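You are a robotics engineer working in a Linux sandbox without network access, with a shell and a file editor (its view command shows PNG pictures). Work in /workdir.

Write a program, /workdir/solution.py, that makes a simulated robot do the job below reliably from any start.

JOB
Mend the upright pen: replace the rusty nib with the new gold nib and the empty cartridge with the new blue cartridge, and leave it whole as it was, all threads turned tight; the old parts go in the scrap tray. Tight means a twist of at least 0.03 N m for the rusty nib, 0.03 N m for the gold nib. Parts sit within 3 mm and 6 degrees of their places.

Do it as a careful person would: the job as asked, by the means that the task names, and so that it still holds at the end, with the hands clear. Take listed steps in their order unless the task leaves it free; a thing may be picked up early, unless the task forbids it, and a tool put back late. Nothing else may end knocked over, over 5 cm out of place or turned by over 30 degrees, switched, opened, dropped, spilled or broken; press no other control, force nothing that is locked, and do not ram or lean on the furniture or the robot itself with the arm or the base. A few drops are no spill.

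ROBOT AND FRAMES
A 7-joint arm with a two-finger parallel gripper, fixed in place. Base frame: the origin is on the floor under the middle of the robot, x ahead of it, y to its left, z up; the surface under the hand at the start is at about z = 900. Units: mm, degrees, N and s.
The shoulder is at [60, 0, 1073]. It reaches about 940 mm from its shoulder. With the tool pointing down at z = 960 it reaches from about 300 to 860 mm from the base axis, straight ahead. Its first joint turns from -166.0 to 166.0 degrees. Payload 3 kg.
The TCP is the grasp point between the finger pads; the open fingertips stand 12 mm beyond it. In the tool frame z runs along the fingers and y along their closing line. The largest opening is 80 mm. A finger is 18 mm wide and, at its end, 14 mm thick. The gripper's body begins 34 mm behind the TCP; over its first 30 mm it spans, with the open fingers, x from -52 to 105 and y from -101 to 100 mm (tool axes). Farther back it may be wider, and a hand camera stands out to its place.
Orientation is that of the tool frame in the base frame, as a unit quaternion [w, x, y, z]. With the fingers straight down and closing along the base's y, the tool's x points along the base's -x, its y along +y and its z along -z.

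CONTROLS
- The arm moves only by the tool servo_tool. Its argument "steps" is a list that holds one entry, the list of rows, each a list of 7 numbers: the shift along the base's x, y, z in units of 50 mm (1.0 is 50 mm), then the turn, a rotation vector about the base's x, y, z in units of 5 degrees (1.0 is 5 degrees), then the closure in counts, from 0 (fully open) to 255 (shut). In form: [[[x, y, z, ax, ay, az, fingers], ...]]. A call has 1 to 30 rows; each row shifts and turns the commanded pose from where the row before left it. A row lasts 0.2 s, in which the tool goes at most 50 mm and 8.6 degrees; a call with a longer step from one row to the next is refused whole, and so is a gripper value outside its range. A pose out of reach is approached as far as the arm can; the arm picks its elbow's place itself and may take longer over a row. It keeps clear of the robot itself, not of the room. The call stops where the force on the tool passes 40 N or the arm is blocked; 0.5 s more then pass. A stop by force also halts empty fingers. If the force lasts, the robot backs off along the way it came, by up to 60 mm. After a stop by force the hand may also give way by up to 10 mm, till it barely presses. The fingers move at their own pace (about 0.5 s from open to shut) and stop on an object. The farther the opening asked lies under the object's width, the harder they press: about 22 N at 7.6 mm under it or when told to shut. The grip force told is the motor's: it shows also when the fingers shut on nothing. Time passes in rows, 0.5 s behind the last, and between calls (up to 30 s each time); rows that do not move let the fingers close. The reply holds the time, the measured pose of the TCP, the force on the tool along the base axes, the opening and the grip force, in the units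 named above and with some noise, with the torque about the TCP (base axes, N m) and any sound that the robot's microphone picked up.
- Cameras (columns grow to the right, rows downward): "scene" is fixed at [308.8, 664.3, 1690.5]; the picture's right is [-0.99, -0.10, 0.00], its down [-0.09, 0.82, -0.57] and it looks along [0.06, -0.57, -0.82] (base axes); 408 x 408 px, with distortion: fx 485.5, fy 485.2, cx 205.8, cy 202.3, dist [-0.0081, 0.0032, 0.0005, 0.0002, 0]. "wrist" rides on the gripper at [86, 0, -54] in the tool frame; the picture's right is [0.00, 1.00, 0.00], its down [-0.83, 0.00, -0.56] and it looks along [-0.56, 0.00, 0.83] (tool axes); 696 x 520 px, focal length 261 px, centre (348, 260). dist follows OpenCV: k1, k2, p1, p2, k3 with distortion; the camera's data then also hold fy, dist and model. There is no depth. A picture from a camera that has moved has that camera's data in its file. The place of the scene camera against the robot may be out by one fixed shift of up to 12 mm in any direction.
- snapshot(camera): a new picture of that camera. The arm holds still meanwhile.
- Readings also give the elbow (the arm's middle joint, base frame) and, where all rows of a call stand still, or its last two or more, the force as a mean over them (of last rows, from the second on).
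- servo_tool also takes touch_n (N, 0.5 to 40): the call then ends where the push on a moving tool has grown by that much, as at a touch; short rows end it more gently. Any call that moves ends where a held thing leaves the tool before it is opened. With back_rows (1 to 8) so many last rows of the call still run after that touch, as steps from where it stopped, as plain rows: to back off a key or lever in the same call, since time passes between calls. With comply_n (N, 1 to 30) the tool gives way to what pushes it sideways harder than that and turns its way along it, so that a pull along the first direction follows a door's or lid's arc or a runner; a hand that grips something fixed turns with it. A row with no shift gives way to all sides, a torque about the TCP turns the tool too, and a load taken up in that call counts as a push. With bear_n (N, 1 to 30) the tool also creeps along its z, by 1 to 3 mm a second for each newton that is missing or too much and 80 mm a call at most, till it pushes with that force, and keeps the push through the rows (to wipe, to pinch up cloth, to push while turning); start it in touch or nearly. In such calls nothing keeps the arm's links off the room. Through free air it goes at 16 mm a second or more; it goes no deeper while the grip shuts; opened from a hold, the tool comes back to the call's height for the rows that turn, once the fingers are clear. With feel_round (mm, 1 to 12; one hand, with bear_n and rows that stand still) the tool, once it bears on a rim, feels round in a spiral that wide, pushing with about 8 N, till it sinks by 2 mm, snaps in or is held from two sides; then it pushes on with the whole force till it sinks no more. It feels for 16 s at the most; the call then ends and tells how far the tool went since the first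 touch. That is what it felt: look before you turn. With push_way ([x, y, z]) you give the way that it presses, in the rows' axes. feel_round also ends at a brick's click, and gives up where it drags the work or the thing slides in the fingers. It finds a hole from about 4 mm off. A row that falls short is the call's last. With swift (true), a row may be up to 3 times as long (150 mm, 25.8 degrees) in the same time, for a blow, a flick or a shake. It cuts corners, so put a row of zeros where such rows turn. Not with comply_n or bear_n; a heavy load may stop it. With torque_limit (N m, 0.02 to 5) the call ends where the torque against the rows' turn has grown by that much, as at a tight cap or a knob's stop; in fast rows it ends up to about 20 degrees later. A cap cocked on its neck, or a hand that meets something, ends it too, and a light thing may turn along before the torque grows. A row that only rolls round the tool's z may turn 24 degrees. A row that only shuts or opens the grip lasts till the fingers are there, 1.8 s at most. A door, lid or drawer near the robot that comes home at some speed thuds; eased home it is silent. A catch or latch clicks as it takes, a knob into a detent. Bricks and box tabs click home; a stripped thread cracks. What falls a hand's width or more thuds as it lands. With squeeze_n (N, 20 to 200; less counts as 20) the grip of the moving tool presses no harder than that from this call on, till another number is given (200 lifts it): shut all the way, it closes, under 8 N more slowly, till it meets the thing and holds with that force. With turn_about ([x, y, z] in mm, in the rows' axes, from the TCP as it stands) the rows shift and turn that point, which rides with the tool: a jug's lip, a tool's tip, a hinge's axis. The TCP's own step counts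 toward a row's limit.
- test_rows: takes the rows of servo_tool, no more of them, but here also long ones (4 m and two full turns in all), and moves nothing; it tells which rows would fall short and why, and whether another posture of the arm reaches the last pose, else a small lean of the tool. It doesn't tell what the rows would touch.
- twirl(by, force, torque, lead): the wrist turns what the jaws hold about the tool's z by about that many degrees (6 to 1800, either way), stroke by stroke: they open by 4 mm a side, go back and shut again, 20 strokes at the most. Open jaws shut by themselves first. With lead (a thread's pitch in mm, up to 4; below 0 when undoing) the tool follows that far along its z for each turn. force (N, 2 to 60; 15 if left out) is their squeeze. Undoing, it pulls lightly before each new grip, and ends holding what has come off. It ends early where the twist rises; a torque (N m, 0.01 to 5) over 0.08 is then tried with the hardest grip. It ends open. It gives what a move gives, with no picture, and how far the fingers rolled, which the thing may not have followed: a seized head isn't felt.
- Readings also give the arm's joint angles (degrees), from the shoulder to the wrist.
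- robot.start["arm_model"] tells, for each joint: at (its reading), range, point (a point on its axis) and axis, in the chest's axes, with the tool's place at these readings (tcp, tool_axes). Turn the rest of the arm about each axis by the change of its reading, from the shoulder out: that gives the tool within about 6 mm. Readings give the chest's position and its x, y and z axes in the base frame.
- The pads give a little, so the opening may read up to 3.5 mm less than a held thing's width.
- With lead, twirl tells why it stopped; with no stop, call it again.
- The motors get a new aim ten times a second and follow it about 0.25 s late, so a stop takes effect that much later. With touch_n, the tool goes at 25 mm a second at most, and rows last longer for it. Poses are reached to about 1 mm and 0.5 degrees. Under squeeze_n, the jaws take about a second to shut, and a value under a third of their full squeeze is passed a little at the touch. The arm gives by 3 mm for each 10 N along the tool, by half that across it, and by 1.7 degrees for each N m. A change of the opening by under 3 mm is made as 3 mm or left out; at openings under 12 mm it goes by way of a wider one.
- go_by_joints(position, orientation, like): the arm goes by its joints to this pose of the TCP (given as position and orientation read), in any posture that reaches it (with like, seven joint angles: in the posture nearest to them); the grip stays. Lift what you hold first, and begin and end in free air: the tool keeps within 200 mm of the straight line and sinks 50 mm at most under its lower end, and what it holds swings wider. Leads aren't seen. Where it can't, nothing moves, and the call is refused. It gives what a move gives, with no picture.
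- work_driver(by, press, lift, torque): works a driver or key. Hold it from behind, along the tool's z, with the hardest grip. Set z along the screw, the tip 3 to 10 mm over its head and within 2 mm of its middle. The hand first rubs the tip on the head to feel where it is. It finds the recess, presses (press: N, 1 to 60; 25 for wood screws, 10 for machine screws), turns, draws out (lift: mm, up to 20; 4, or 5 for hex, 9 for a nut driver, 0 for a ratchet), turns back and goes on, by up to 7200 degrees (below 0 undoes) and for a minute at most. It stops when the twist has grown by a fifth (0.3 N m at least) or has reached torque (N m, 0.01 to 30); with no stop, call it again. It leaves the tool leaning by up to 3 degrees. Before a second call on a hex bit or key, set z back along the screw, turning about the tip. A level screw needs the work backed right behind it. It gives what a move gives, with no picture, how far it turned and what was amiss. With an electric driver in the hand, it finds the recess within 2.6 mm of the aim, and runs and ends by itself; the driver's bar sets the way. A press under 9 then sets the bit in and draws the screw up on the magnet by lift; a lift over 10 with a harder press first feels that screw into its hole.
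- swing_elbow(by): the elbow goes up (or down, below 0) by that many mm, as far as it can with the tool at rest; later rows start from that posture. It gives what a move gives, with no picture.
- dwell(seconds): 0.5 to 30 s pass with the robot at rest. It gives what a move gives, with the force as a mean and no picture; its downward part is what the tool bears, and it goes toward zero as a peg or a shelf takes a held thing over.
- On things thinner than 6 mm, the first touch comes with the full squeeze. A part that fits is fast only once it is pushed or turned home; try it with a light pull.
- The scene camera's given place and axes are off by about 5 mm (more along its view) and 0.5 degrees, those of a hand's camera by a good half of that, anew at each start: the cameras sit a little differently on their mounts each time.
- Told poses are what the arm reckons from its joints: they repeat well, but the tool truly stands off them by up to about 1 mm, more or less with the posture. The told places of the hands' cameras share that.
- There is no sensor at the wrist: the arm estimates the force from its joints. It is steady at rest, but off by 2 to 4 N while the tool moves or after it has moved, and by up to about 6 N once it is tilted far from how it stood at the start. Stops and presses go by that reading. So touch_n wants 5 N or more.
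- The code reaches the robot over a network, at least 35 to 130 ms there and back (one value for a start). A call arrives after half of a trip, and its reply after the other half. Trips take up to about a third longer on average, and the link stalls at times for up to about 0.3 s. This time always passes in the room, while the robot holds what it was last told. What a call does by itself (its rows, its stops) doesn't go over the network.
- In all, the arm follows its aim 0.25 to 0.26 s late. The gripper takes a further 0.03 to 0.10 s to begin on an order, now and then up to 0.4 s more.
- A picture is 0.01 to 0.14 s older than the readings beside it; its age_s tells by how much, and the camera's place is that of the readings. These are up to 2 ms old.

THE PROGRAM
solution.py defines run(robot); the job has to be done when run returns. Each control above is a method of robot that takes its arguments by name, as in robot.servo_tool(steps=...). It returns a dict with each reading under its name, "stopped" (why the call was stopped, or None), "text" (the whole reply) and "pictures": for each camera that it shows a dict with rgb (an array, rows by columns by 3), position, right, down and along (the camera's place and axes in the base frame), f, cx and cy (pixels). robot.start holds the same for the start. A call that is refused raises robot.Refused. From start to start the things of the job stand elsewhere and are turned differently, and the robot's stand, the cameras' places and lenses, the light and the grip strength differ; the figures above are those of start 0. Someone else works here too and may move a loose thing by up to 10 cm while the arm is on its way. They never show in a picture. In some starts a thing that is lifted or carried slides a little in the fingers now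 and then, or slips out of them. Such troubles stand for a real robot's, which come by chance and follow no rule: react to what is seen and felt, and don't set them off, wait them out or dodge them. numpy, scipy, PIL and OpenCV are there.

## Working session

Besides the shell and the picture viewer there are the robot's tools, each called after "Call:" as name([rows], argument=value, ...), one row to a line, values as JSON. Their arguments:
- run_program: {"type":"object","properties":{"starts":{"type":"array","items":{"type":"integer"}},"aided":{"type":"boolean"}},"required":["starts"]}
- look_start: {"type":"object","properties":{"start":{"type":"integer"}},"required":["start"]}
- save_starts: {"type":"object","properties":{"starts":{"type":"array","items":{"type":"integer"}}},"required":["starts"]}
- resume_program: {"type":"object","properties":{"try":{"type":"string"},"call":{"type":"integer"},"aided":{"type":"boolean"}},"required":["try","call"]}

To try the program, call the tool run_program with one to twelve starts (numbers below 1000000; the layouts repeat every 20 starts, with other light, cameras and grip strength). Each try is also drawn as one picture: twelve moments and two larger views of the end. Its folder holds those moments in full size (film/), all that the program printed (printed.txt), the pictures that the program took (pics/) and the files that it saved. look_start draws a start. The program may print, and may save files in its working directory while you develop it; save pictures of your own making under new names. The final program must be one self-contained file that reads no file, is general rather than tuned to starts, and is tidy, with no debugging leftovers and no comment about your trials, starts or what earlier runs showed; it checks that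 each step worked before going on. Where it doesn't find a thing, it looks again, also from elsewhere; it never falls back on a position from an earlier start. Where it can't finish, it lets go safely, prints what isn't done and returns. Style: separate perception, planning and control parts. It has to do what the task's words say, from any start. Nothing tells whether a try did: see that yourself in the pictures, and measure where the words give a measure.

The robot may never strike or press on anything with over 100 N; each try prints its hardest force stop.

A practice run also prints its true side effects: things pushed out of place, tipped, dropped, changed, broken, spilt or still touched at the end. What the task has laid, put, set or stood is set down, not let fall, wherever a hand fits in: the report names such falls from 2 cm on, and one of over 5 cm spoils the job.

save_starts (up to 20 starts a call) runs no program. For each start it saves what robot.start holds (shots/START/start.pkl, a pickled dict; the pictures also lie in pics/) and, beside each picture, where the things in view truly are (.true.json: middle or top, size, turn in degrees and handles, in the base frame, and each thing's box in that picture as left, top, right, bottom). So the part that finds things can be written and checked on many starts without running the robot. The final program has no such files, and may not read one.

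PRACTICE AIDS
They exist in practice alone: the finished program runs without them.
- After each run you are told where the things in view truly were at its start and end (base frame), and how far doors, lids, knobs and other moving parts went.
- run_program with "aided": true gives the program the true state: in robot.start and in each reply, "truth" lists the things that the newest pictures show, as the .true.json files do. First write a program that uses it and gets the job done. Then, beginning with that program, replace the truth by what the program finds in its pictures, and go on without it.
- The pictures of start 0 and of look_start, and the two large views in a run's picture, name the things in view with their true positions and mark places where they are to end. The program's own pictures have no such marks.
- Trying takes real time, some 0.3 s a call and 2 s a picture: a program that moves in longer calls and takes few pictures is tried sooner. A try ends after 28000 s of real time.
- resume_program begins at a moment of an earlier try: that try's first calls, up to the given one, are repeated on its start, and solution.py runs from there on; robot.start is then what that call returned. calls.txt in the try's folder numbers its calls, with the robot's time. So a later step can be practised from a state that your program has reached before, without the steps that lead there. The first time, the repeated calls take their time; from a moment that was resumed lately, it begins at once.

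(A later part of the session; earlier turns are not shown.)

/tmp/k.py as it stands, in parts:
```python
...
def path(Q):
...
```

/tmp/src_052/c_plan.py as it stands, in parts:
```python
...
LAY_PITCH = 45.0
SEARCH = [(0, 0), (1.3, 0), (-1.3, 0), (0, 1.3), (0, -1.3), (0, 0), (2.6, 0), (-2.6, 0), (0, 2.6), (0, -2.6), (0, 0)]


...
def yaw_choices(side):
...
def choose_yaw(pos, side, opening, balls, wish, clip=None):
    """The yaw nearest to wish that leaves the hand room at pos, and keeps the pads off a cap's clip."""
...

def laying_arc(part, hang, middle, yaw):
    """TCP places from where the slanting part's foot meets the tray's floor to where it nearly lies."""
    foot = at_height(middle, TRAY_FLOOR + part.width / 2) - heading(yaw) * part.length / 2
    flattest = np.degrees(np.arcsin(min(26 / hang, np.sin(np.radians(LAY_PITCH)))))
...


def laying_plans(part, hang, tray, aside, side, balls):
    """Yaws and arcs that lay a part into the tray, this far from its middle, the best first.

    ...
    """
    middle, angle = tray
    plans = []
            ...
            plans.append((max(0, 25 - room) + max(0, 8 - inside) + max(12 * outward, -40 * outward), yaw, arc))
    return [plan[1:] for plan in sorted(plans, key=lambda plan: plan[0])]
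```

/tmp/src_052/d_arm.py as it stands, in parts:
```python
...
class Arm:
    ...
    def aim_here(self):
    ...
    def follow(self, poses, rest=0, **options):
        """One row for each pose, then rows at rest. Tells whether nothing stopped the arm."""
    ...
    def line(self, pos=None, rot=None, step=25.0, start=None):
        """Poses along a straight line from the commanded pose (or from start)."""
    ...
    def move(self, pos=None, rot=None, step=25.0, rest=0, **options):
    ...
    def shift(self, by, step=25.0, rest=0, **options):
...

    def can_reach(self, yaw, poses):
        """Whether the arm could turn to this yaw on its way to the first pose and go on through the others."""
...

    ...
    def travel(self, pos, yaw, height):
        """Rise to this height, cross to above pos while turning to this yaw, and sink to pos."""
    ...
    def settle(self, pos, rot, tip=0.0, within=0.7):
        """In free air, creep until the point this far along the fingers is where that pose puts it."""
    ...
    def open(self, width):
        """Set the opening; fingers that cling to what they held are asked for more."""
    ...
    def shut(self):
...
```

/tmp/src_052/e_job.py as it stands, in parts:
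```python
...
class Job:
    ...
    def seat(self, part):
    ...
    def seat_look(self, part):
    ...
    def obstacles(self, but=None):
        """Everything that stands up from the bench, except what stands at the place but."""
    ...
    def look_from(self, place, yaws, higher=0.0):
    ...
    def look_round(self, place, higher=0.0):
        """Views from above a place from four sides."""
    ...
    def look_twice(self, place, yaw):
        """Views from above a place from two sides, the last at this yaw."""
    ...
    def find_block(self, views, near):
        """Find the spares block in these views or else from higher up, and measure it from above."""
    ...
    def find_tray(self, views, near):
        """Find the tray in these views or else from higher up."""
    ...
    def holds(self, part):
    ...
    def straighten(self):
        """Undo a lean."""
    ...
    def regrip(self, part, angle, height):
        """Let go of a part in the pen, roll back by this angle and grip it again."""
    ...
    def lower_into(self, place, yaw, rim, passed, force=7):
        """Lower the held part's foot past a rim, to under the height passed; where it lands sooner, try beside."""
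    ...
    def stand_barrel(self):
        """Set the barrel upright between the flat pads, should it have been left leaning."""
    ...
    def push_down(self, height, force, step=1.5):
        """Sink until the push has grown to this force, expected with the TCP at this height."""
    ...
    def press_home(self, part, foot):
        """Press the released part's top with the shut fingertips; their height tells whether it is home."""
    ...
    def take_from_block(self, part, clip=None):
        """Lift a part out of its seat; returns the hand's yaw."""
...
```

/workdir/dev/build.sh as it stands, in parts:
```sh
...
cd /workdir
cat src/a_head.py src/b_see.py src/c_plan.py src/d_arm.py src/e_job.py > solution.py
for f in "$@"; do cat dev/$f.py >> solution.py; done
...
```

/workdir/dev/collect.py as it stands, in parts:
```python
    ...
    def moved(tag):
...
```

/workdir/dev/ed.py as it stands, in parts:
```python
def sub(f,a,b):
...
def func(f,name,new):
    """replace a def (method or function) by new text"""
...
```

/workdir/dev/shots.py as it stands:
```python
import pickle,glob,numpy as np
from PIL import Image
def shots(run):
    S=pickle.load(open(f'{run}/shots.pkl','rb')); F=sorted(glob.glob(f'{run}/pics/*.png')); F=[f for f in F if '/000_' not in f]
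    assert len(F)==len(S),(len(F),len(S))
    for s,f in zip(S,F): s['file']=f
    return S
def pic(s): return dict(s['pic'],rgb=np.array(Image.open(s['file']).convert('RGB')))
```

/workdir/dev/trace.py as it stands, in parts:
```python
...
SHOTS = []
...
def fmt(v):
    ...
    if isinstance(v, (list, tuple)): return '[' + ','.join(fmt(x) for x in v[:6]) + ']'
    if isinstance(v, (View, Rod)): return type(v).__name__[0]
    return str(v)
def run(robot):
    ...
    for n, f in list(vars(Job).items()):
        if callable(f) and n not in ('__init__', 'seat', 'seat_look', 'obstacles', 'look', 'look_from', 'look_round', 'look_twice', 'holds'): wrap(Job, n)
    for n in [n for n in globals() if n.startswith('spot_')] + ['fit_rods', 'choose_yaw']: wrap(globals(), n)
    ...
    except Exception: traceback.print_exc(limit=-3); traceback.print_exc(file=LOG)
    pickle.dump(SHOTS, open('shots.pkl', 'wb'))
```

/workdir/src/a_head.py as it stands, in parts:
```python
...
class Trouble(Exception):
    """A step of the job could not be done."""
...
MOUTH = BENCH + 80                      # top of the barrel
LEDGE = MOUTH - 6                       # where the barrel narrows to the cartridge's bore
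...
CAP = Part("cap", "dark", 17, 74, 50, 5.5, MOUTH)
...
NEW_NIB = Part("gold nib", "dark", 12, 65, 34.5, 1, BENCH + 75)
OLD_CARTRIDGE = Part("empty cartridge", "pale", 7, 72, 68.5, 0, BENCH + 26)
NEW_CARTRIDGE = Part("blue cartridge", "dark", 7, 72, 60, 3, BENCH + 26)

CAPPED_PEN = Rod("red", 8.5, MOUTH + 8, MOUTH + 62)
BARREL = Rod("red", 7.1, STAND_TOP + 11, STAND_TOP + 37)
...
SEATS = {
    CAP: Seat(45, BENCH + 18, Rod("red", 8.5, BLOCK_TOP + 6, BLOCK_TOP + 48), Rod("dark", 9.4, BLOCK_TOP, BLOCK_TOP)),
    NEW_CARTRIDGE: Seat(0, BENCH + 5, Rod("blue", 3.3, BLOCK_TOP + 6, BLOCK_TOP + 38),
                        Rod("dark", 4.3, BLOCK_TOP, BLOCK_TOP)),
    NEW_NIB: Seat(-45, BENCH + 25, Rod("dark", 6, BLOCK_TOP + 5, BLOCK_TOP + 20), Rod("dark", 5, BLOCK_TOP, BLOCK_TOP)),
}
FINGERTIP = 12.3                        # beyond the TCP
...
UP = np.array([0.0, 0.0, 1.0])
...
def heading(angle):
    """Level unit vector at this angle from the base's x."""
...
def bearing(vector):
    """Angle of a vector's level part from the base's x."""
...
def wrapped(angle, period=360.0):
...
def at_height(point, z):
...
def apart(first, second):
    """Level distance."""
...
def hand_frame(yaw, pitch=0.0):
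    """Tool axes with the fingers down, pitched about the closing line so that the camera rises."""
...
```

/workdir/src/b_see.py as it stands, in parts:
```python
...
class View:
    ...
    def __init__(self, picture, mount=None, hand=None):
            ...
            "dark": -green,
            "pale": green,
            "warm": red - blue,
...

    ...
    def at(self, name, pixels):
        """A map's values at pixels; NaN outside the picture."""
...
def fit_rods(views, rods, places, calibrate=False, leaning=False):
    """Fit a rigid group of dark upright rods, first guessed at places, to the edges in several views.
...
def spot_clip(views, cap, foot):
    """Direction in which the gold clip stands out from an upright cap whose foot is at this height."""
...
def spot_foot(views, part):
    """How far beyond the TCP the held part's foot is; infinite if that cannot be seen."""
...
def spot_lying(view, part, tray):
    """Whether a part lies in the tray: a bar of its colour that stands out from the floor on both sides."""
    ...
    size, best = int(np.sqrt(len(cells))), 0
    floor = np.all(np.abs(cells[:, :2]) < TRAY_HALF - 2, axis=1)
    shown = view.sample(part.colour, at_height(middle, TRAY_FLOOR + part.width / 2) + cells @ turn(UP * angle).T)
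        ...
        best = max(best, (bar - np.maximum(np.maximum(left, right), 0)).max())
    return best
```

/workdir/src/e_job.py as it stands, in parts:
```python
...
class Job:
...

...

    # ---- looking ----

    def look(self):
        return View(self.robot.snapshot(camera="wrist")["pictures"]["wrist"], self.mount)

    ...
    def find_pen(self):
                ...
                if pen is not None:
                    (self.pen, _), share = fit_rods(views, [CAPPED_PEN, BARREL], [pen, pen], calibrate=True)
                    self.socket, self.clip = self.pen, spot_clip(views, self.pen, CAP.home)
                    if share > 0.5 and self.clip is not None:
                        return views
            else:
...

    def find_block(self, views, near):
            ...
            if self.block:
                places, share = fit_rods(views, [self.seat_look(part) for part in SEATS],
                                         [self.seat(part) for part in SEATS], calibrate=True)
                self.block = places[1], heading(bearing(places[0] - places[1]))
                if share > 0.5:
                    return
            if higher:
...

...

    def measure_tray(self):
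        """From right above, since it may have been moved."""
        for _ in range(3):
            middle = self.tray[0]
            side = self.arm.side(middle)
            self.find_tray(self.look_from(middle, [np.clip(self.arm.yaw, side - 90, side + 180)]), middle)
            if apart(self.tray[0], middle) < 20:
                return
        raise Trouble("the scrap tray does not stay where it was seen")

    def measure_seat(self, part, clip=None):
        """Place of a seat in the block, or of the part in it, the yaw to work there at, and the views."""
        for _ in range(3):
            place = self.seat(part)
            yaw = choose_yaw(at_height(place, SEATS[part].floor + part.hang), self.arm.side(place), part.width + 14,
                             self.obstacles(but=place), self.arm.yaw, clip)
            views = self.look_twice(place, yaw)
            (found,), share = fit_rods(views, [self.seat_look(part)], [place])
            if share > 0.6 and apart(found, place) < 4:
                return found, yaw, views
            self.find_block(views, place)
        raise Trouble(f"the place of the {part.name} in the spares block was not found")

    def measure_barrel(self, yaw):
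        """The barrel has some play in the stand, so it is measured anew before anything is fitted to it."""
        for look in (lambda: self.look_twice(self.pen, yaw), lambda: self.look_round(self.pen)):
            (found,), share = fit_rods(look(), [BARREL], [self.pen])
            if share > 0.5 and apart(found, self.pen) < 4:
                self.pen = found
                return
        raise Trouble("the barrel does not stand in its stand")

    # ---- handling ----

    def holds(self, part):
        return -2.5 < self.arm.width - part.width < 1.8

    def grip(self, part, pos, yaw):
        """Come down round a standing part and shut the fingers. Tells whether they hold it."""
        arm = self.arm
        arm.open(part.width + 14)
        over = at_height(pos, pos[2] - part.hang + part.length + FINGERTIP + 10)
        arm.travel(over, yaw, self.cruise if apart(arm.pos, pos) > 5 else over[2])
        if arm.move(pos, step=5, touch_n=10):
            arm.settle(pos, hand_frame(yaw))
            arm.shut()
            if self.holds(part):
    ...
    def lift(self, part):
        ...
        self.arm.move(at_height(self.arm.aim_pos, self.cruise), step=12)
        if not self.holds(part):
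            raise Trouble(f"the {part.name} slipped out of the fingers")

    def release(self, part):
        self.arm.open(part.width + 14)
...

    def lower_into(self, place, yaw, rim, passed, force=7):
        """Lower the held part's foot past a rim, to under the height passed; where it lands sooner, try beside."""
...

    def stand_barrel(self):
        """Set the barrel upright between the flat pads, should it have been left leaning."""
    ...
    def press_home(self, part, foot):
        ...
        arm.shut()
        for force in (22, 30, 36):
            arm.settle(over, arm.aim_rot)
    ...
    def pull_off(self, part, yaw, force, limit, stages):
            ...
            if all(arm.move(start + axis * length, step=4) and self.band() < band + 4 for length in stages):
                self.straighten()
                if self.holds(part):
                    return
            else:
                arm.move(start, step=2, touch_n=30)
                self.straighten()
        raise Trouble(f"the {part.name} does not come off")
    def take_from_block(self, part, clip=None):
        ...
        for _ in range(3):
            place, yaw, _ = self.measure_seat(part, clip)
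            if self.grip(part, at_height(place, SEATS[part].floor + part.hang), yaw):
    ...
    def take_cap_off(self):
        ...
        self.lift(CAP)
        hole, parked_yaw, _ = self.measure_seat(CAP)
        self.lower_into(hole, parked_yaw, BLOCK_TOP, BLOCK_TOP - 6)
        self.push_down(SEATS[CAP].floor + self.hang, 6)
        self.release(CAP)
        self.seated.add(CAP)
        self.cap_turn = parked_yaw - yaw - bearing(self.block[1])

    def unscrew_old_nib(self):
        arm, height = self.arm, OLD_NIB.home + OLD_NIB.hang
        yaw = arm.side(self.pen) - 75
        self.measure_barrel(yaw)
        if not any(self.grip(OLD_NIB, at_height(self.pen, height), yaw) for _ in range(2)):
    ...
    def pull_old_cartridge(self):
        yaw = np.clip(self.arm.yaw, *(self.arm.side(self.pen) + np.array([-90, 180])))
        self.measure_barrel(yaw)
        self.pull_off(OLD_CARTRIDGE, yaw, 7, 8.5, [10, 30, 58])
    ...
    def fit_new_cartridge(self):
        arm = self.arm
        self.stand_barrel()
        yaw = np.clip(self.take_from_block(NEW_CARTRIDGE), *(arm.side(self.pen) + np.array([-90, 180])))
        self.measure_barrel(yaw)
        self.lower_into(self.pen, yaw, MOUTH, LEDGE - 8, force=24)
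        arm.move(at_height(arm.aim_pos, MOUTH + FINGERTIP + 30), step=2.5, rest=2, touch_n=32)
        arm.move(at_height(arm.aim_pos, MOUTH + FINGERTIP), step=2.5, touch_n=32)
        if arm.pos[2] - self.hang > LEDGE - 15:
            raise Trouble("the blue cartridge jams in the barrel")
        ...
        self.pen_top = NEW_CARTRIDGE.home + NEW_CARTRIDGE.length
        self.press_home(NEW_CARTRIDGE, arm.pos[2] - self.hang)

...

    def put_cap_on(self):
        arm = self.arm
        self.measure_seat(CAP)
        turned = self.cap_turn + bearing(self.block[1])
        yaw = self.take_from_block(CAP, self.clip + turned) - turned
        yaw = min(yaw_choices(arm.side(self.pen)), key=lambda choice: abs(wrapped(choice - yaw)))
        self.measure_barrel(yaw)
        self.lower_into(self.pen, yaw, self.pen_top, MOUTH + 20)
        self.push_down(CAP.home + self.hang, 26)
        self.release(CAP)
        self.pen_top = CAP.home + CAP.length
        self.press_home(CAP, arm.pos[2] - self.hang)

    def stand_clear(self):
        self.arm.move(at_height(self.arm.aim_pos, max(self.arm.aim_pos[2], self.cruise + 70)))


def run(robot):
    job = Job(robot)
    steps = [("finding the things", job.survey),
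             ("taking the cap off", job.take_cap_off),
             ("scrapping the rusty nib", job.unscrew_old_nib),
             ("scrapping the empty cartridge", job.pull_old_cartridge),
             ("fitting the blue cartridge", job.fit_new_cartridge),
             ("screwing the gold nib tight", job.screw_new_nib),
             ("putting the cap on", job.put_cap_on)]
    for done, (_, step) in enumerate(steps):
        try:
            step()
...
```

```bash
cd /workdir && python3 - <<'EOF'
import sys; sys.path.insert(0,'dev')
from ed import *
J='src/e_job.py'
sub('src/a_head.py','72, 60, 3,','72, 60, 2,')
sub('src/b_see.py','"pale": green,','"pale": 2.5 * green,')
sub('src/b_see.py','TRAY_HALF - 2, axis=1)','TRAY_HALF - 4, axis=1)')
sub('src/b_see.py','''.max())
    return best''','''.max())
    return best > 0.5''')
sub('src/c_plan.py','''SEARCH = [(0, 0), (1.3, 0), (-1.3, 0), (0, 1.3), (0, -1.3), (0, 0), (2.6, 0), (-2.6, 0), (0, 2.6), (0, -2.6), (0, 0)]
''','')
sub('src/c_plan.py','''def laying_arc(''','''def search_pattern(place, yaw, spread):
    """A place and six round it, first along the pads, which do not centre what they hold."""
    return [place] + [place + heading(yaw + angle) * spread for angle in (0, 180, 60, 240, 120, 300)]


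def laying_arc(''')
sub('src/c_plan.py','''    return [plan[1:] for plan in sorted(plans, key=lambda plan: plan[0])]
''','''    return [plan[1:] for plan in sorted(plans, key=lambda plan: plan[0])]

''')
sub(J,'''["wrist"], self.mount)''','''["wrist"], self.mount, (self.arm.pos, self.arm.rot))''')
sub(J,'''                    (self.pen, _), share = fit_rods(views, [CAPPED_PEN, BARREL], [pen, pen], calibrate=True)
                    self.socket, self.clip = self.pen, spot_clip(views, self.pen, CAP.home)
                    if share > 0.5 and self.clip is not None:
''','''                    fit = fit_rods(views, [CAPPED_PEN, BARREL], [pen, pen], calibrate=True)
                    self.pen = self.socket = fit.places[0]
                    self.clip = spot_clip(views, self.pen, CAP.home)
                    if fit.share > 0.5 and self.clip is not None:
''')
sub(J,'''                places, share = fit_rods(views, [self.seat_look(part) for part in SEATS],
                                         [self.seat(part) for part in SEATS], calibrate=True)
                self.block = places[1], heading(bearing(places[0] - places[1]))
                if share > 0.5:
''','''                fit = fit_rods(views, [rod for _, rod in looks], [self.seat(part) for part in SEATS], calibrate=True)
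                self.block = fit.places[1], heading(bearing(fit.places[0] - fit.places[1]))
                if fit.share > 0.5:
''')
func(J,'measure_tray','''
    def measure_tray(self):
        """From right above, since it may have been moved. Returns the view."""
        for _ in range(3):
            middle = self.tray[0]
            views = self.look_from(middle, [self.easy_yaw(middle)])
            self.find_tray(views, middle)
            if apart(self.tray[0], middle) < 20:
                return views[0]
        raise Trouble("the scrap tray does not stay where it was seen")
''')
func(J,'measure_seat','''
    def measure_seat(self, part, clip=None):
        """Place of a seat in the block, or of the part in it, and the yaw to work there at."""
        for _ in range(3):
            place = self.seat(part)
            yaw = choose_yaw(at_height(place, SEATS[part].floor + part.hang), self.arm.side(place), part.width + 14,
                             self.obstacles(but=place), self.arm.yaw, clip)
            views = self.look_twice(place, yaw)
            self.measure_held(views)
            fit = fit_rods(views, [self.seat_look(part)], [place])
            if fit.share > 0.6 and apart(fit.places[0], place) < 4:
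                return fit.places[0], yaw
            self.find_block(views, place)
        raise Trouble(f"the place of the {part.name} in the spares block was not found")
''')
func(J,'measure_barrel','''
    def measure_barrel(self, yaw):
        """The barrel has play in the stand, so it is measured anew each time. Returns its slope if it leans."""
        for look in (lambda: self.look_twice(self.socket, yaw), lambda: self.look_round(self.socket)):
            views = look()
            self.measure_held(views)
            fit = fit_rods(views, [BARREL], [self.socket], leaning=True)
            leans = np.linalg.norm(fit.slope) > np.radians(2.5) and not self.held
            if not leans:
                fit = fit_rods(views, [BARREL], fit.places)
            if fit.share > 0.5 and apart(fit.places[0], self.socket) < 4:
                self.pen = fit.places[0]
                return fit.slope if leans else None
        raise Trouble("the barrel does not stand in its stand")

    def measure_held(self, views):
        """Make sure that a carried part is still there, and note its new hang if it has slid."""
        if self.held:
            self.check_held()
            hang = spot_foot(views, self.held)
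            if 3.5 < abs(hang - self.hang) < np.inf:
                self.hang = hang
''')
sub(J,'''    def grip(self, part, pos, yaw):''','''    def check_held(self):
        if not self.holds(self.held):
            part, self.held = self.held, None
            raise Trouble(f"the {part.name} slipped out of the fingers")

    @property
    def foot(self):
        """Height of the held part's foot."""
        return self.arm.pos[2] - self.hang

    def grip(self, part, pos, yaw):''')
sub(J,'''        if not self.holds(part):
            raise Trouble(f"the {part.name} slipped out of the fingers")

    def release''','''        self.check_held()

    def release''')
sub(J,'''    # ---- looking ----
''','''    def easy_yaw(self, place):
        """The hand's yaw, or the nearest one that is well within the wrist's range at this place."""
        side = self.arm.side(place)
        return float(np.clip(self.arm.yaw, side - 90, side + 180))

    # ---- looking ----
''')
func(J,'lower_into','''
    def lower(self, place, yaw, start, end, force):
        """Lower the held part's foot from one height toward another, until it meets with this force."""
        arm, over = self.arm, at_height(place, start + self.hang)
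        if apart(arm.pos, place) > 6 or self.foot > start + 6:
            arm.travel(over, yaw, self.cruise)
        else:
            arm.move(at_height(arm.aim_pos, over[2]))
        arm.settle(over, hand_frame(yaw), self.hang, within=0.45)
        arm.move(at_height(arm.aim_pos, end + self.hang - 2 - 0.3 * force), step=2, touch_n=force)
        self.check_held()

    def lower_onto_pen(self, yaw, passed, force=7):
        """Lower the held part onto the pen until its foot is under the height passed; if it lands sooner, try beside."""
        for spread in (1.2, 1.6, 2.4):
            self.measure_barrel(yaw)
            start = self.pen_top + 8
            for aim in search_pattern(self.pen, yaw, spread):
                self.lower(aim, yaw, start, passed, force + spread - 1.2)
                if self.foot < passed:
                    return
                start = self.foot + 4
        raise Trouble(f"the {self.held.name} does not go onto the pen")

    def park_cap(self):
        """Stand the held cap in its close hole in the spares block; returns the hand's yaw."""
        floor = SEATS[CAP].floor
        for _ in range(5):
            hole, yaw = self.measure_seat(CAP)
            self.lower(hole, yaw, BLOCK_TOP + 8, floor - 4, 7)
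            if self.foot > floor + 6:
                self.arm.feel_round(3)
            if self.foot < floor + 6:
                self.release(CAP)
                self.seated.add(CAP)
                return yaw
        raise Trouble("the cap does not go into the spares block")
''')
func(J,'stand_barrel','''
    def stand_pen(self, yaw):
        """Measure the pen, and set it upright between the flat pads should it have been left leaning."""
        arm, grip = self.arm, at_height(self.socket, max(LEDGE, self.pen_top - 28))
        for _ in range(4):
            slope = self.measure_barrel(yaw)
            if slope is None:
                return
            across = min(yaw_choices(arm.side(self.socket)),
                         key=lambda choice: abs(wrapped(choice - bearing(slope) - 90, 180)) + abs(choice - yaw) / 30)
            arm.open(46)
            arm.travel(at_height(grip, self.pen_top + FINGERTIP + 8), across, arm.aim_pos[2])
            arm.move(grip, step=5, touch_n=10)
            arm.settle(grip, hand_frame(across), within=0.45)
            arm.shut()
            arm.shift(-UP * 8, step=1, touch_n=5)
            arm.open(34)
        raise Trouble("the pen does not stay upright")
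''')
sub(J,'''            place, yaw, _ = self.measure_seat(part, clip)''','''            place, yaw = self.measure_seat(part, clip)''')
func(J,'scrap','''
    def lay_in_tray(self, aside):
        """Lay the held part into the tray, this far from its middle."""
        arm, part = self.arm, self.held
        self.measure_tray()
        self.check_held()
        side = arm.side(self.tray[0])
        for yaw, arc in laying_plans(part, self.hang, self.tray, aside, side, self.obstacles()):
            over, rot = at_height(arc[0], self.cruise), hand_frame(yaw, LAY_PITCH)
            steeper = hand_frame(yaw, LAY_PITCH + 8)
            if arm.can_reach(yaw, [(over, hand_frame(yaw)), (over, rot), (arc[0], rot), (arc[-1], steeper)]):
                break
        else:
            raise Trouble("the hand has no room at the scrap tray")
        arm.travel(over, yaw, self.cruise)
        arm.move(over, rot)
        arm.move(arc[0] + UP * 20, step=15)
        arm.follow(arm.line(arc[0], step=4) + [(pos, rot) for pos in arc[1:]], touch_n=15)
        if arm.pos[2] > arc[0][2] + 20:
            raise Trouble(f"the {part.name} did not get into the tray")
        self.release(part)
        arm.move(at_height(arm.aim_pos, self.cruise), step=15)
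        arm.move(None, hand_frame(yaw))

    def scrap(self, aside):
        """Lay the held part into the tray and see that it lies there."""
        part = self.held
        self.lay_in_tray(aside)
        if not (spot_lying(self.measure_tray(), part, self.tray)
                or any(spot_lying(view, part, self.tray) for view in self.look_round(self.tray[0]))):
            print(f"Not done: the {part.name} is not seen in the scrap tray.")
''')
sub(J,'''        hole, parked_yaw, _ = self.measure_seat(CAP)
        self.lower_into(hole, parked_yaw, BLOCK_TOP, BLOCK_TOP - 6)
        self.push_down(SEATS[CAP].floor + self.hang, 6)
        self.release(CAP)
        self.seated.add(CAP)
        self.cap_turn = parked_yaw - yaw - bearing(self.block[1])
''','''        self.cap_turn = self.park_cap() - yaw - bearing(self.block[1])
''')
sub(J,'''        yaw = arm.side(self.pen) - 75
        self.measure_barrel(yaw)''','''        yaw = arm.side(self.pen) - 75
        self.stand_pen(yaw)''')
sub(J,'''        yaw = np.clip(self.arm.yaw, *(self.arm.side(self.pen) + np.array([-90, 180])))
        self.measure_barrel(yaw)''','''        yaw = self.easy_yaw(self.pen)
        self.stand_pen(yaw)''')
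sub(J,'''        self.stand_barrel()
        yaw = np.clip(self.take_from_block(NEW_CARTRIDGE), *(arm.side(self.pen) + np.array([-90, 180])))
        self.measure_barrel(yaw)
        self.lower_into(self.pen, yaw, MOUTH, LEDGE - 8, force=24)
''','''        self.stand_pen(self.easy_yaw(self.pen))
        self.take_from_block(NEW_CARTRIDGE)
        self.lower_onto_pen(self.easy_yaw(self.pen), LEDGE - 8, force=24)
''')
sub(J,'if arm.pos[2] - self.hang > LEDGE - 15:','if self.foot > LEDGE - 15:')
sub(J,'self.press_home(NEW_CARTRIDGE, arm.pos[2] - self.hang)','self.press_home(NEW_CARTRIDGE, self.foot)')
sub(J,'''        self.stand_barrel()
        self.take_from_block(NEW_NIB)
        yaw = arm.side(self.pen) + 165
        self.measure_barrel(yaw)
        self.lower_into(self.pen, yaw, self.pen_top, MOUTH + 6)
        self.push_down(height + 3, 5, step=1)
''','''        self.stand_pen(self.easy_yaw(self.pen))
        self.take_from_block(NEW_NIB)
        yaw = arm.side(self.pen) + 165
        self.lower_onto_pen(yaw, MOUTH + 6)
        self.push_down(NEW_NIB.home + self.hang + 3, 5, step=1)
''')
sub(J,'''            self.straighten()
            if tight:
                self.pen_top = NEW_NIB.home + NEW_NIB.length
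                return
            self.regrip(NEW_NIB, yaw - arm.yaw, height)
''','''            self.straighten()
            self.regrip(NEW_NIB, 0 if tight else yaw - arm.yaw, height)
            if tight:
                self.pen_top = NEW_NIB.home + NEW_NIB.length
                return self.release(NEW_NIB)
''')
func(J,'put_cap_on','''
    def put_cap_on(self):
        arm = self.arm
        self.stand_pen(self.easy_yaw(self.pen))
        self.measure_seat(CAP)
        turned = self.cap_turn + bearing(self.block[1])
        yaw = self.take_from_block(CAP, self.clip + turned) - turned
        yaw = min(yaw_choices(arm.side(self.pen)), key=lambda choice: abs(wrapped(choice - yaw)))
        self.lower_onto_pen(yaw, MOUTH + 16)
        self.push_down(CAP.home + self.hang, 26)
        self.release(CAP)
        self.pen_top = CAP.home + CAP.length
        self.press_home(CAP, self.foot)
        self.stand_pen(self.easy_yaw(self.pen))
''')
func(J,'stand_clear','''
    def stand_clear(self):
        """Lay down what is still carried, let go of anything else and rise."""
        arm = self.arm
        if self.held:
            try:
                name = self.held.name
                self.lay_in_tray(0)
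                print(f"The {name} was laid into the scrap tray.")
            except (Trouble, self.robot.Refused) as trouble:
                print(f"It could not be laid down: {trouble}.")
        if not self.held and arm.closure == 255:
            arm.open(34)
        arm.move(at_height(arm.aim_pos, max(arm.aim_pos[2], self.cruise + 70)))
''')
sub(J,'for force in (22, 30, 36):','for force in (22, 30, 38):')
sub('src/d_arm.py','''    def can_reach(''','''    def feel_round(self, width):
        """Bear on a rim and feel for the hole in a spiral this wide."""
        self.follow([], rest=3, bear_n=8, feel_round=width)
        self.aim_here()

    def can_reach(''')
sub('dev/trace.py',"'holds')","'holds', 'easy_yaw', 'check_held', 'measure_held')")
sub('dev/trace.py',"    if isinstance(v, (View","    if isinstance(v, Fit): return 'Fit%s lean %.1f share %.2f' % (fmt(v.places), np.degrees(np.linalg.norm(v.slope)), v.share)\n    if isinstance(v, (View")
sub('dev/trace.py',"    pickle.dump(SHOTS","    pickle.dump(SHOTS")
EOF
cat > dev/sumry.py <<'EOF'
import sys,re,glob,pickle,numpy as np
for d in sorted(sum([glob.glob(f'/workdir/runs/{a}_start*') for a in sys.argv[1:]],[])):
    T=open(d+'/trace.txt').read(); P=' / '.join(l[:60] for l in open(d+'/printed.txt').read().strip().split('\n')[-3:]).replace('The pen is mended.','OK')
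    def sec(a,b):
        m=re.search(r'^> %s.*?(?=^> %s|\Z)'%(a,b),T,re.S|re.M); return m.group(0) if m else ''
    park=sec('take_cap_off','unscrew')
    hops=['%d/%df'%(park.count('> lower '),park.count('since the first'))]+[sec(a,b).count('> lower ') for a,b in (('fit_new','screw_new'),('screw_new','put_cap'),('put_cap','stand_clear'))]
    tw=' '.join('%d%s'%(float(a),'!' if 'twist' in b else '?' if 'stopped' in b else '') for a,b in re.findall(r'fingers rolled: (\S+)(.*)',T))
    feet=re.findall(r'< spot_foot (\S+)',T)
    print(d.split('_start')[-1],P,'| strokes',sec('unscrew_old_nib','pull_old').count('> lean'),'pulls',park.count('> lean'),sec('pull_old','fit_new').count('> lean'),'tries',*hops,'| tw',tw,'| feet',*[f[:-3] or f for f in feet],'| trued',len(re.findall(r'< measure_barrel \[',T)),'press',T.count('> push_down')-2,'refind',T.count('> find_block')-1,'trays',T.count('> find_tray')-5,'miss',T.count('< grip False'),*re.findall(r'heard: (\w+)',T),'t',re.findall(r' t (\d+)\.',T)[-1])
EOF
dev/build.sh trace; python3 -m pyflakes solution.py 2>&1 | head
```

```text
python3.13: No module named pyflakes
```

Call:
run_program(starts=[2018,2006,2015,2019])

```text
start 2018: the program ran to its end; ended at 591 s after 318 calls; force stops 0; side effects: none; picture: runs/056_start2018/film.png
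truly, at the start (base frame, mm): blue cartridge middle [383.0, 484.0, 941.0], turned -86.0 degrees; gold nib middle [380.0, 529.0, 957.0], turned -86.0 degrees; pen cap middle [369.0, 310.0, 1017.0], turned -90.0 degrees; scrap tray top [370.0, 160.0, 904.0], turned -90.0 degrees; hot foil press lever middle [743.0, 73.0, 1222.0], turned to -0.0 degrees (shut 0.0, open 65.0); hot foil press ram middle [755.0, 180.0, 1086.0], slid to -0.0 (shut 0.0, open 36.0); pen barrel middle [370.0, 310.0, 943.0], turned -90.0 degrees; scrap tray middle [370.0, 160.0, 909.0], turned -90.0 degrees; hot foil press die middle [755.0, 180.0, 969.0], slid to -0.0 (shut 0.0, open 18.0); blank jotter middle [550.0, 15.0, 903.0], turned -91.0 degrees; blank jotter middle [550.0, 395.0, 903.0], turned -94.0 degrees; hot foil press table middle [748.0, 180.0, 921.0], slid to 0.0 (shut 0.0, open 130.0); hot foil press power switch middle [770.0, 370.0, 986.0], turned to -45.0 degrees (shut -45.0, open 45.0); spares block middle [383.0, 484.0, 915.0], turned -86.0 degrees; blank jotter middle [550.0, 500.0, 903.0], turned -87.0 degrees
truly, at the end (base frame, mm): pen cap middle [369.0, 310.0, 1017.0], turned -86.0 degrees; rusty nib middle [368.0, 176.0, 910.0], turned -145.0 degrees; empty cartridge middle [372.0, 137.0, 908.0], turned -135.0 degrees; scrap tray top [370.0, 160.0, 904.0], turned -90.0 degrees; pen barrel middle [370.0, 310.0, 943.0], turned -71.0 degrees; scrap tray middle [370.0, 160.0, 909.0], turned -90.0 degrees; spares block middle [382.0, 483.0, 915.0], turned -88.0 degrees; blank jotter middle [550.0, 395.0, 903.0], turned -94.0 degrees; blank jotter middle [550.0, 500.0, 903.0], turned -87.0 degrees; hot foil press ram middle [755.0, 180.0, 1086.0], slid to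 -0.0 (shut 0.0, open 36.0); blank jotter middle [550.0, 15.0, 903.0], turned -91.0 degrees; hot foil press die middle [755.0, 180.0, 969.0], slid to -0.0 (shut 0.0, open 18.0)
truly, parts that move: hot foil press lever turns from 0 (shut) to 65 (open) degrees: -0 at the start, -0 to -0 on the way, -0 at the end; hot foil press ram slides from 0 (shut) to 36 (open) mm: -0 at the start, -0 to -0 on the way, -0 at the end; hot foil press die slides from 0 (shut) to 18 (open) mm: -0 at the start, -0 to -0 on the way, -0 at the end; hot foil press table slides from 0 (shut) to 130 (open) mm: 0 at the start, 0 to 0 on the way, 0 at the end; hot foil press power switch turns from -45 (shut) to 45 (open) degrees: -45 at the start, -45 to -45 on the way, -45 at the end; maker bench drawer one slides from 0 (shut) to 331 (open) mm: 0 at the start, 0 to 0 on the way, 0 at the end
The pen is mended.

start 2006: the program ran to its end; ended at 624 s after 357 calls; force stops 0; side effects: none; picture: runs/056_start2006/film.png
truly, at the start (base frame, mm): blue cartridge middle [393.0, 298.0, 941.0], turned -90.0 degrees; gold nib middle [392.0, 343.0, 957.0], turned -90.0 degrees; pen cap middle [419.0, 160.0, 1017.0], turned -90.0 degrees; scrap tray top [420.0, 10.0, 904.0], turned -90.0 degrees; hot foil press lever middle [793.0, -77.0, 1222.0], turned to -0.0 degrees (shut 0.0, open 65.0); blank jotter middle [600.0, -135.0, 903.0], turned -91.0 degrees; scrap tray middle [420.0, 10.0, 909.0], turned -90.0 degrees; padded envelope middle [575.0, -295.0, 903.0], turned -88.0 degrees; hot foil press ram middle [805.0, 30.0, 1086.0], slid to -0.0 (shut 0.0, open 36.0); padded envelope middle [675.0, -295.0, 903.0], turned -87.0 degrees; pen barrel middle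 [420.0, 160.0, 943.0], turned -90.0 degrees; hot foil press die middle [805.0, 30.0, 969.0], slid to -0.0 (shut 0.0, open 18.0)
truly, at the end (base frame, mm): gold nib middle [420.0, 161.0, 1008.0], turned 157.0 degrees; pen cap middle [455.0, 246.0, 908.0], turned -179.0 degrees; rusty nib middle [423.0, 48.0, 910.0], turned 52.0 degrees; empty cartridge middle [423.0, -12.0, 908.0], turned -143.0 degrees; scrap tray top [420.0, 10.0, 904.0], turned -90.0 degrees; spares block middle [393.0, 298.0, 915.0], turned -90.0 degrees; pen barrel middle [420.0, 161.0, 943.0], turned -115.0 degrees; blank jotter middle [600.0, 350.0, 903.0], turned -87.0 degrees; blank jotter middle [600.0, 245.0, 903.0], turned -94.0 degrees; scrap tray middle [420.0, 10.0, 909.0], turned -90.0 degrees; maker bench drawer one middle [447.0, 135.0, 750.0], slid to 0.0 (shut 0.0, open 331.0)
truly, parts that move: hot foil press lever turns from 0 (shut) to 65 (open) degrees: -0 at the start, -0 to -0 on the way, -0 at the end; hot foil press ram slides from 0 (shut) to 36 (open) mm: -0 at the start, -0 to -0 on the way, -0 at the end; hot foil press die slides from 0 (shut) to 18 (open) mm: -0 at the start, -0 to -0 on the way, -0 at the end; maker bench drawer one slides from 0 (shut) to 331 (open) mm: 0 at the start, 0 to 0 on the way, 0 at the end; hot foil press power switch turns from -45 (shut) to 45 (open) degrees: -45 at the start, -45 to -45 on the way, -45 at the end; hot foil press table slides from 0 (shut) to 130 (open) mm: 0 at the start, 0 to 0 on the way, 0 at the end; maker bench drawer two slides from 0 (shut) to 331 (open) mm: 0 at the start, 0 to 0 on the way, 0 at the end
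Stopped: the spares block was not found. Not done: putting the cap on.

start 2015: the program ran to its end; ended at 576 s after 321 calls; force stops 0; side effects: none; picture: runs/056_start2015/film.png
truly, at the start (base frame, mm): blue cartridge middle [105.0, 603.0, 941.0], turned -73.0 degrees; gold nib middle [92.0, 646.0, 957.0], turned -73.0 degrees; pen cap middle [218.0, 445.0, 1017.0], turned -45.0 degrees; scrap tray top [325.0, 339.0, 904.0], turned -45.0 degrees; pen barrel middle [219.0, 445.0, 943.0], turned -45.0 degrees; scrap tray middle [325.0, 339.0, 909.0], turned -45.0 degrees; hot foil press lever middle [650.0, 541.0, 1222.0], turned to -0.0 degrees (shut 0.0, open 65.0)
truly, at the end (base frame, mm): pen cap middle [218.0, 445.0, 1017.0], turned -51.0 degrees; rusty nib middle [306.0, 353.0, 910.0], turned -92.0 degrees; empty cartridge middle [344.0, 327.0, 908.0], turned -93.0 degrees; scrap tray top [325.0, 339.0, 904.0], turned -45.0 degrees; pen barrel middle [219.0, 446.0, 943.0], turned -110.0 degrees; scrap tray middle [325.0, 339.0, 909.0], turned -45.0 degrees; spares block middle [106.0, 602.0, 915.0], turned -73.0 degrees; blank jotter middle [286.0, 633.0, 903.0], turned -49.0 degrees; blank jotter middle [212.0, 707.0, 903.0], turned -42.0 degrees; maker bench drawer one middle [256.0, 447.0, 750.0], slid to 0.0 (shut 0.0, open 331.0); hot foil press ram middle [583.0, 626.0, 1086.0], slid to -0.0 (shut 0.0, open 36.0); blank jotter middle [555.0, 364.0, 903.0], turned -46.0 degrees; hot foil press power switch middle [460.0, 771.0, 986.0], turned to -45.0 degrees (shut -45.0, open 45.0); hot foil press die middle [583.0, 626.0, 969.0], slid to -0.0 (shut 0.0, open 18.0); hot foil press lever middle [650.0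, 541.0, 1222.0], turned to -0.0 degrees (shut 0.0, open 65.0)
truly, parts that move: hot foil press lever turns from 0 (shut) to 65 (open) degrees: -0 at the start, -0 to -0 on the way, -0 at the end; maker bench drawer one slides from 0 (shut) to 331 (open) mm: 0 at the start, 0 to 0 on the way, 0 at the end; hot foil press ram slides from 0 (shut) to 36 (open) mm: -0 at the start, -0 to -0 on the way, -0 at the end; hot foil press power switch turns from -45 (shut) to 45 (open) degrees: -45 at the start, -45 to -45 on the way, -45 at the end; hot foil press die slides from 0 (shut) to 18 (open) mm: -0 at the start, -0 to -0 on the way, -0 at the end; hot foil press table slides from 0 (shut) to 130 (open) mm: 0 at the start, 0 to 0 on the way, 0 at the end; maker bench drawer two slides from 0 (shut) to 331 (open) mm: 0 at the start, 0 to 0 on the way, 0 at the end
The pen is mended.

start 2019: the program ran to its end; ended at 599 s after 350 calls; force stops 0; side effects: none; picture: runs/056_start2019/film.png
truly, at the start (base frame, mm): blue cartridge middle [387.0, 485.0, 941.0], turned -93.0 degrees; gold nib middle [389.0, 530.0, 957.0], turned -93.0 degrees; pen cap middle [369.0, 310.0, 1017.0], turned -90.0 degrees; scrap tray top [370.0, 160.0, 904.0], turned -90.0 degrees; pen barrel middle [370.0, 310.0, 943.0], turned -90.0 degrees; spares block middle [387.0, 485.0, 915.0], turned -93.0 degrees; scrap tray middle [370.0, 160.0, 909.0], turned -90.0 degrees
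truly, at the end (base frame, mm): pen cap middle [368.0, 310.0, 1017.0], turned -91.0 degrees; rusty nib middle [366.0, 181.0, 910.0], turned -142.0 degrees; empty cartridge middle [375.0, 136.0, 908.0], turned -135.0 degrees; scrap tray top [370.0, 160.0, 904.0], turned -90.0 degrees; pen barrel middle [370.0, 310.0, 943.0], turned -72.0 degrees; scrap tray middle [370.0, 160.0, 909.0], turned -90.0 degrees; spares block middle [386.0, 484.0, 915.0], turned -95.0 degrees; blank jotter middle [550.0, 395.0, 903.0], turned -94.0 degrees; blank jotter middle [550.0, 500.0, 903.0], turned -87.0 degrees; maker bench drawer one middle [397.0, 285.0, 750.0], slid to 0.0 (shut 0.0, open 331.0); hot foil press ram middle [755.0, 180.0, 1086.0], slid to -0.0 (shut 0.0, open 36.0); blank jotter middle [550.0, 15.0, 903.0], turned -91.0 degrees; hot foil press die middle [755.0, 180.0, 969.0], slid to -0.0 (shut 0.0, open 18.0); hot foil press lever middle [743.0, 73.0, 1222.0], turned to -0.0 degrees (shut 0.0, open 65.0)
truly, parts that move: maker bench drawer one slides from 0 (shut) to 331 (open) mm: 0 at the start, 0 to 0 on the way, 0 at the end; hot foil press ram slides from 0 (shut) to 36 (open) mm: -0 at the start, -0 to -0 on the way, -0 at the end; hot foil press die slides from 0 (shut) to 18 (open) mm: -0 at the start, -0 to -0 on the way, -0 at the end; hot foil press table slides from 0 (shut) to 130 (open) mm: 0 at the start, 0 to 0 on the way, 0 at the end; hot foil press power switch turns from -45 (shut) to 45 (open) degrees: -45 at the start, -45 to -45 on the way, -45 at the end; maker bench drawer two slides from 0 (shut) to 331 (open) mm: 0 at the start, 0 to 0 on the way, 0 at the end; hot foil press lever turns from 0 (shut) to 65 (open) degrees: -0 at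 the start, -0 to -0 on the way, -0 at the end
The pen is mended.
```

```bash
cd /workdir && python3 dev/sumry.py 056; awk '/^> take_cap_off/,/^> unscrew/' runs/056_start2006/trace.txt | cut -c1-170 | tail -32; ls runs/056_start2006/film
```

```text
2006 Stopped: the spares block was not found. Not done: putting t | strokes 5 pulls 1 1 tries 1/0f 1 3 0 | tw 45 45 2! | feet 60 59 32 | trued 3 press 0 refind 1 trays 0 miss 0 pop t 623
2015 OK | strokes 5 pulls 1 1 tries 1/1f 1 1 1 | tw 45 45 45 2! | feet 49 61 35 50 | trued 1 press 2 refind 0 trays 0 miss 0 pop snap t 575
2018 OK | strokes 5 pulls 1 1 tries 1/1f 1 1 1 | tw 45 34! 2! | feet 49 60 34 49 | trued 1 press 2 refind 1 trays 0 miss 0 pop snap t 591
2019 OK | strokes 5 pulls 1 1 tries 2/2f 1 1 7 | tw 45 16! 2! | feet 49 56 60 35 63 | trued 1 press 2 refind 0 trays 0 miss 0 pop snap t 598
    > lean 11 4 7.50
      #25 servo t 49.2 [423.5, 166.6, 1030.1] F [-2.61, -2.09, 0.16] w 16.5
      #26 servo t 50.4 [423.6, 167.1, 1030.0] F [-5.15, -5.24, -0.07] w 16.5
      #27 servo t 51.5 [423.6, 167.2, 1030.0] F [-7.81, -7.4, 1.02] w 16.5
      #28 servo t 52.7 [423.5, 167.5, 1029.9] F [-7.58, -10.47, 1.45] w 16.5
    < lean 6.25
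      #29 snap [423.5, 167.5, 1029.9] 
    < band 972.00
    #30 servo t 54.2 [425.1, 170.2, 1042.7] F [-4.1, -5.3, -3.5] w 15.9 heard: pop
      #31 snap [425.1, 170.2, 1042.7] 
    < band 971.50
    > straighten
      #32 servo t 55.9 [420.3, 160.6, 1044.2] F [0.7, 0.5, -1.0] w 15.9
  > lift cap
    #33 servo t 57.6 [419.8, 161.0, 1115.3] F [-0.8, 0.0, -1.2] w 16.2
  > park_cap
    > measure_seat cap
      < choose_yaw -34.66
      #34 servo t 61.0 [392.5, 253.9, 1115.4] F [0.03, -0.34, -1.31] w 16.2
      #35 snap [392.5, 253.9, 1115.4] 
      #36 servo t 64.5 [393.3, 254.2, 1115.3] F [-1.0, 0.1, -2.0] w 16.2
      #37 snap [393.3, 254.2, 1115.3] 
      < spot_foot 60.25
      < fit_rods Fit[[392.8, 253.7, 0.0]] lean 0.0 share 1.00
    < measure_seat [[392.8, 253.7, 0.0],-34.66]
    > lower [392.8, 253.7, 0.0] -34.66 938.00 914.00 7
      #38 servo t 67.3 [393.2, 253.4, 998.2] F [-0.3, -0.9, -0.9] w 16.2
      #39 servo t 70.5 [393.3, 253.7, 978.5] F [-0.5, 0.5, 1.0] w 16.2 stopped in row 13: the force on the tool changed by as much 
    > release cap
      #40 servo t 71.7 [393.3, 253.8, 978.5] F [-0.16, 0.54, -0.33] w 31.1
  < park_cap -34.66
> unscrew_old_nib
00_0s.png
01_27s.png
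02_53s.png
03_97s.png
04_121s.png
05_150s.png
06_189s.png
07_239s.png
08_298s.png
09_421s.png
10_523s.png
11_624s.png
```

View /workdir/runs/056_start2006/film.png

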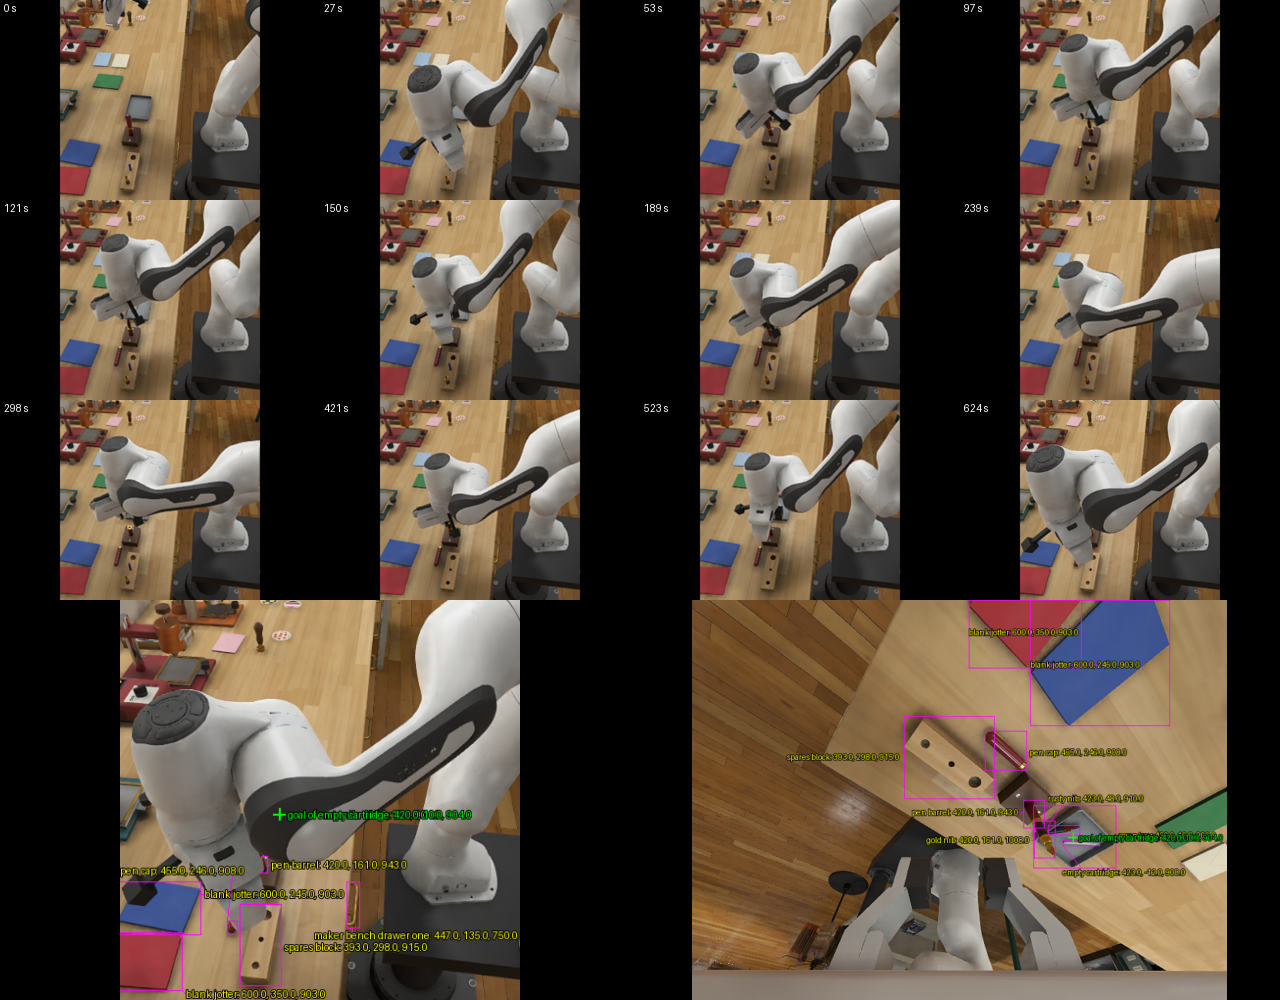

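```bash
cd /workdir && grep -B4 "spot_foot" runs/056_start2019/trace.txt | grep -E "snap|spot_foot" | cut -c1-60 | tr '\n' ' '; python3 dev/v.py /tmp/a.png 1.7 288,190,408,500 6 056_start2006:29,31,35,37 056_start2019:$(grep -B4 "spot_foot" runs/056_start2019/trace.txt | grep -oP "#\K\d+(?= snap)" | sed -n '1,4p;9,10p' | paste -sd,)
```

```text
      #36 snap [385.5, 440.8, 1114.9]        #38 snap [385.5, 440.8, 1114.6]        < spot_foot 49.75       #47 snap [385.6, 439.6, 1115.0]        #49 snap [385.8, 439.6, 1115.0]        < spot_foot 56.25       #179 snap [370.8, 309.0, 1075.1]        #181 snap [370.6, 308.7, 1074.6]        < spot_foot 60.00       #212 snap [370.4, 309.5, 1065.0]        #214 snap [369.9, 310.2, 1064.7]        < spot_foot 35.25       #298 snap [370.5, 308.9, 1115.5]        #300 snap [370.7, 309.1, 1115.6]        < spot_foot 63.75 
```

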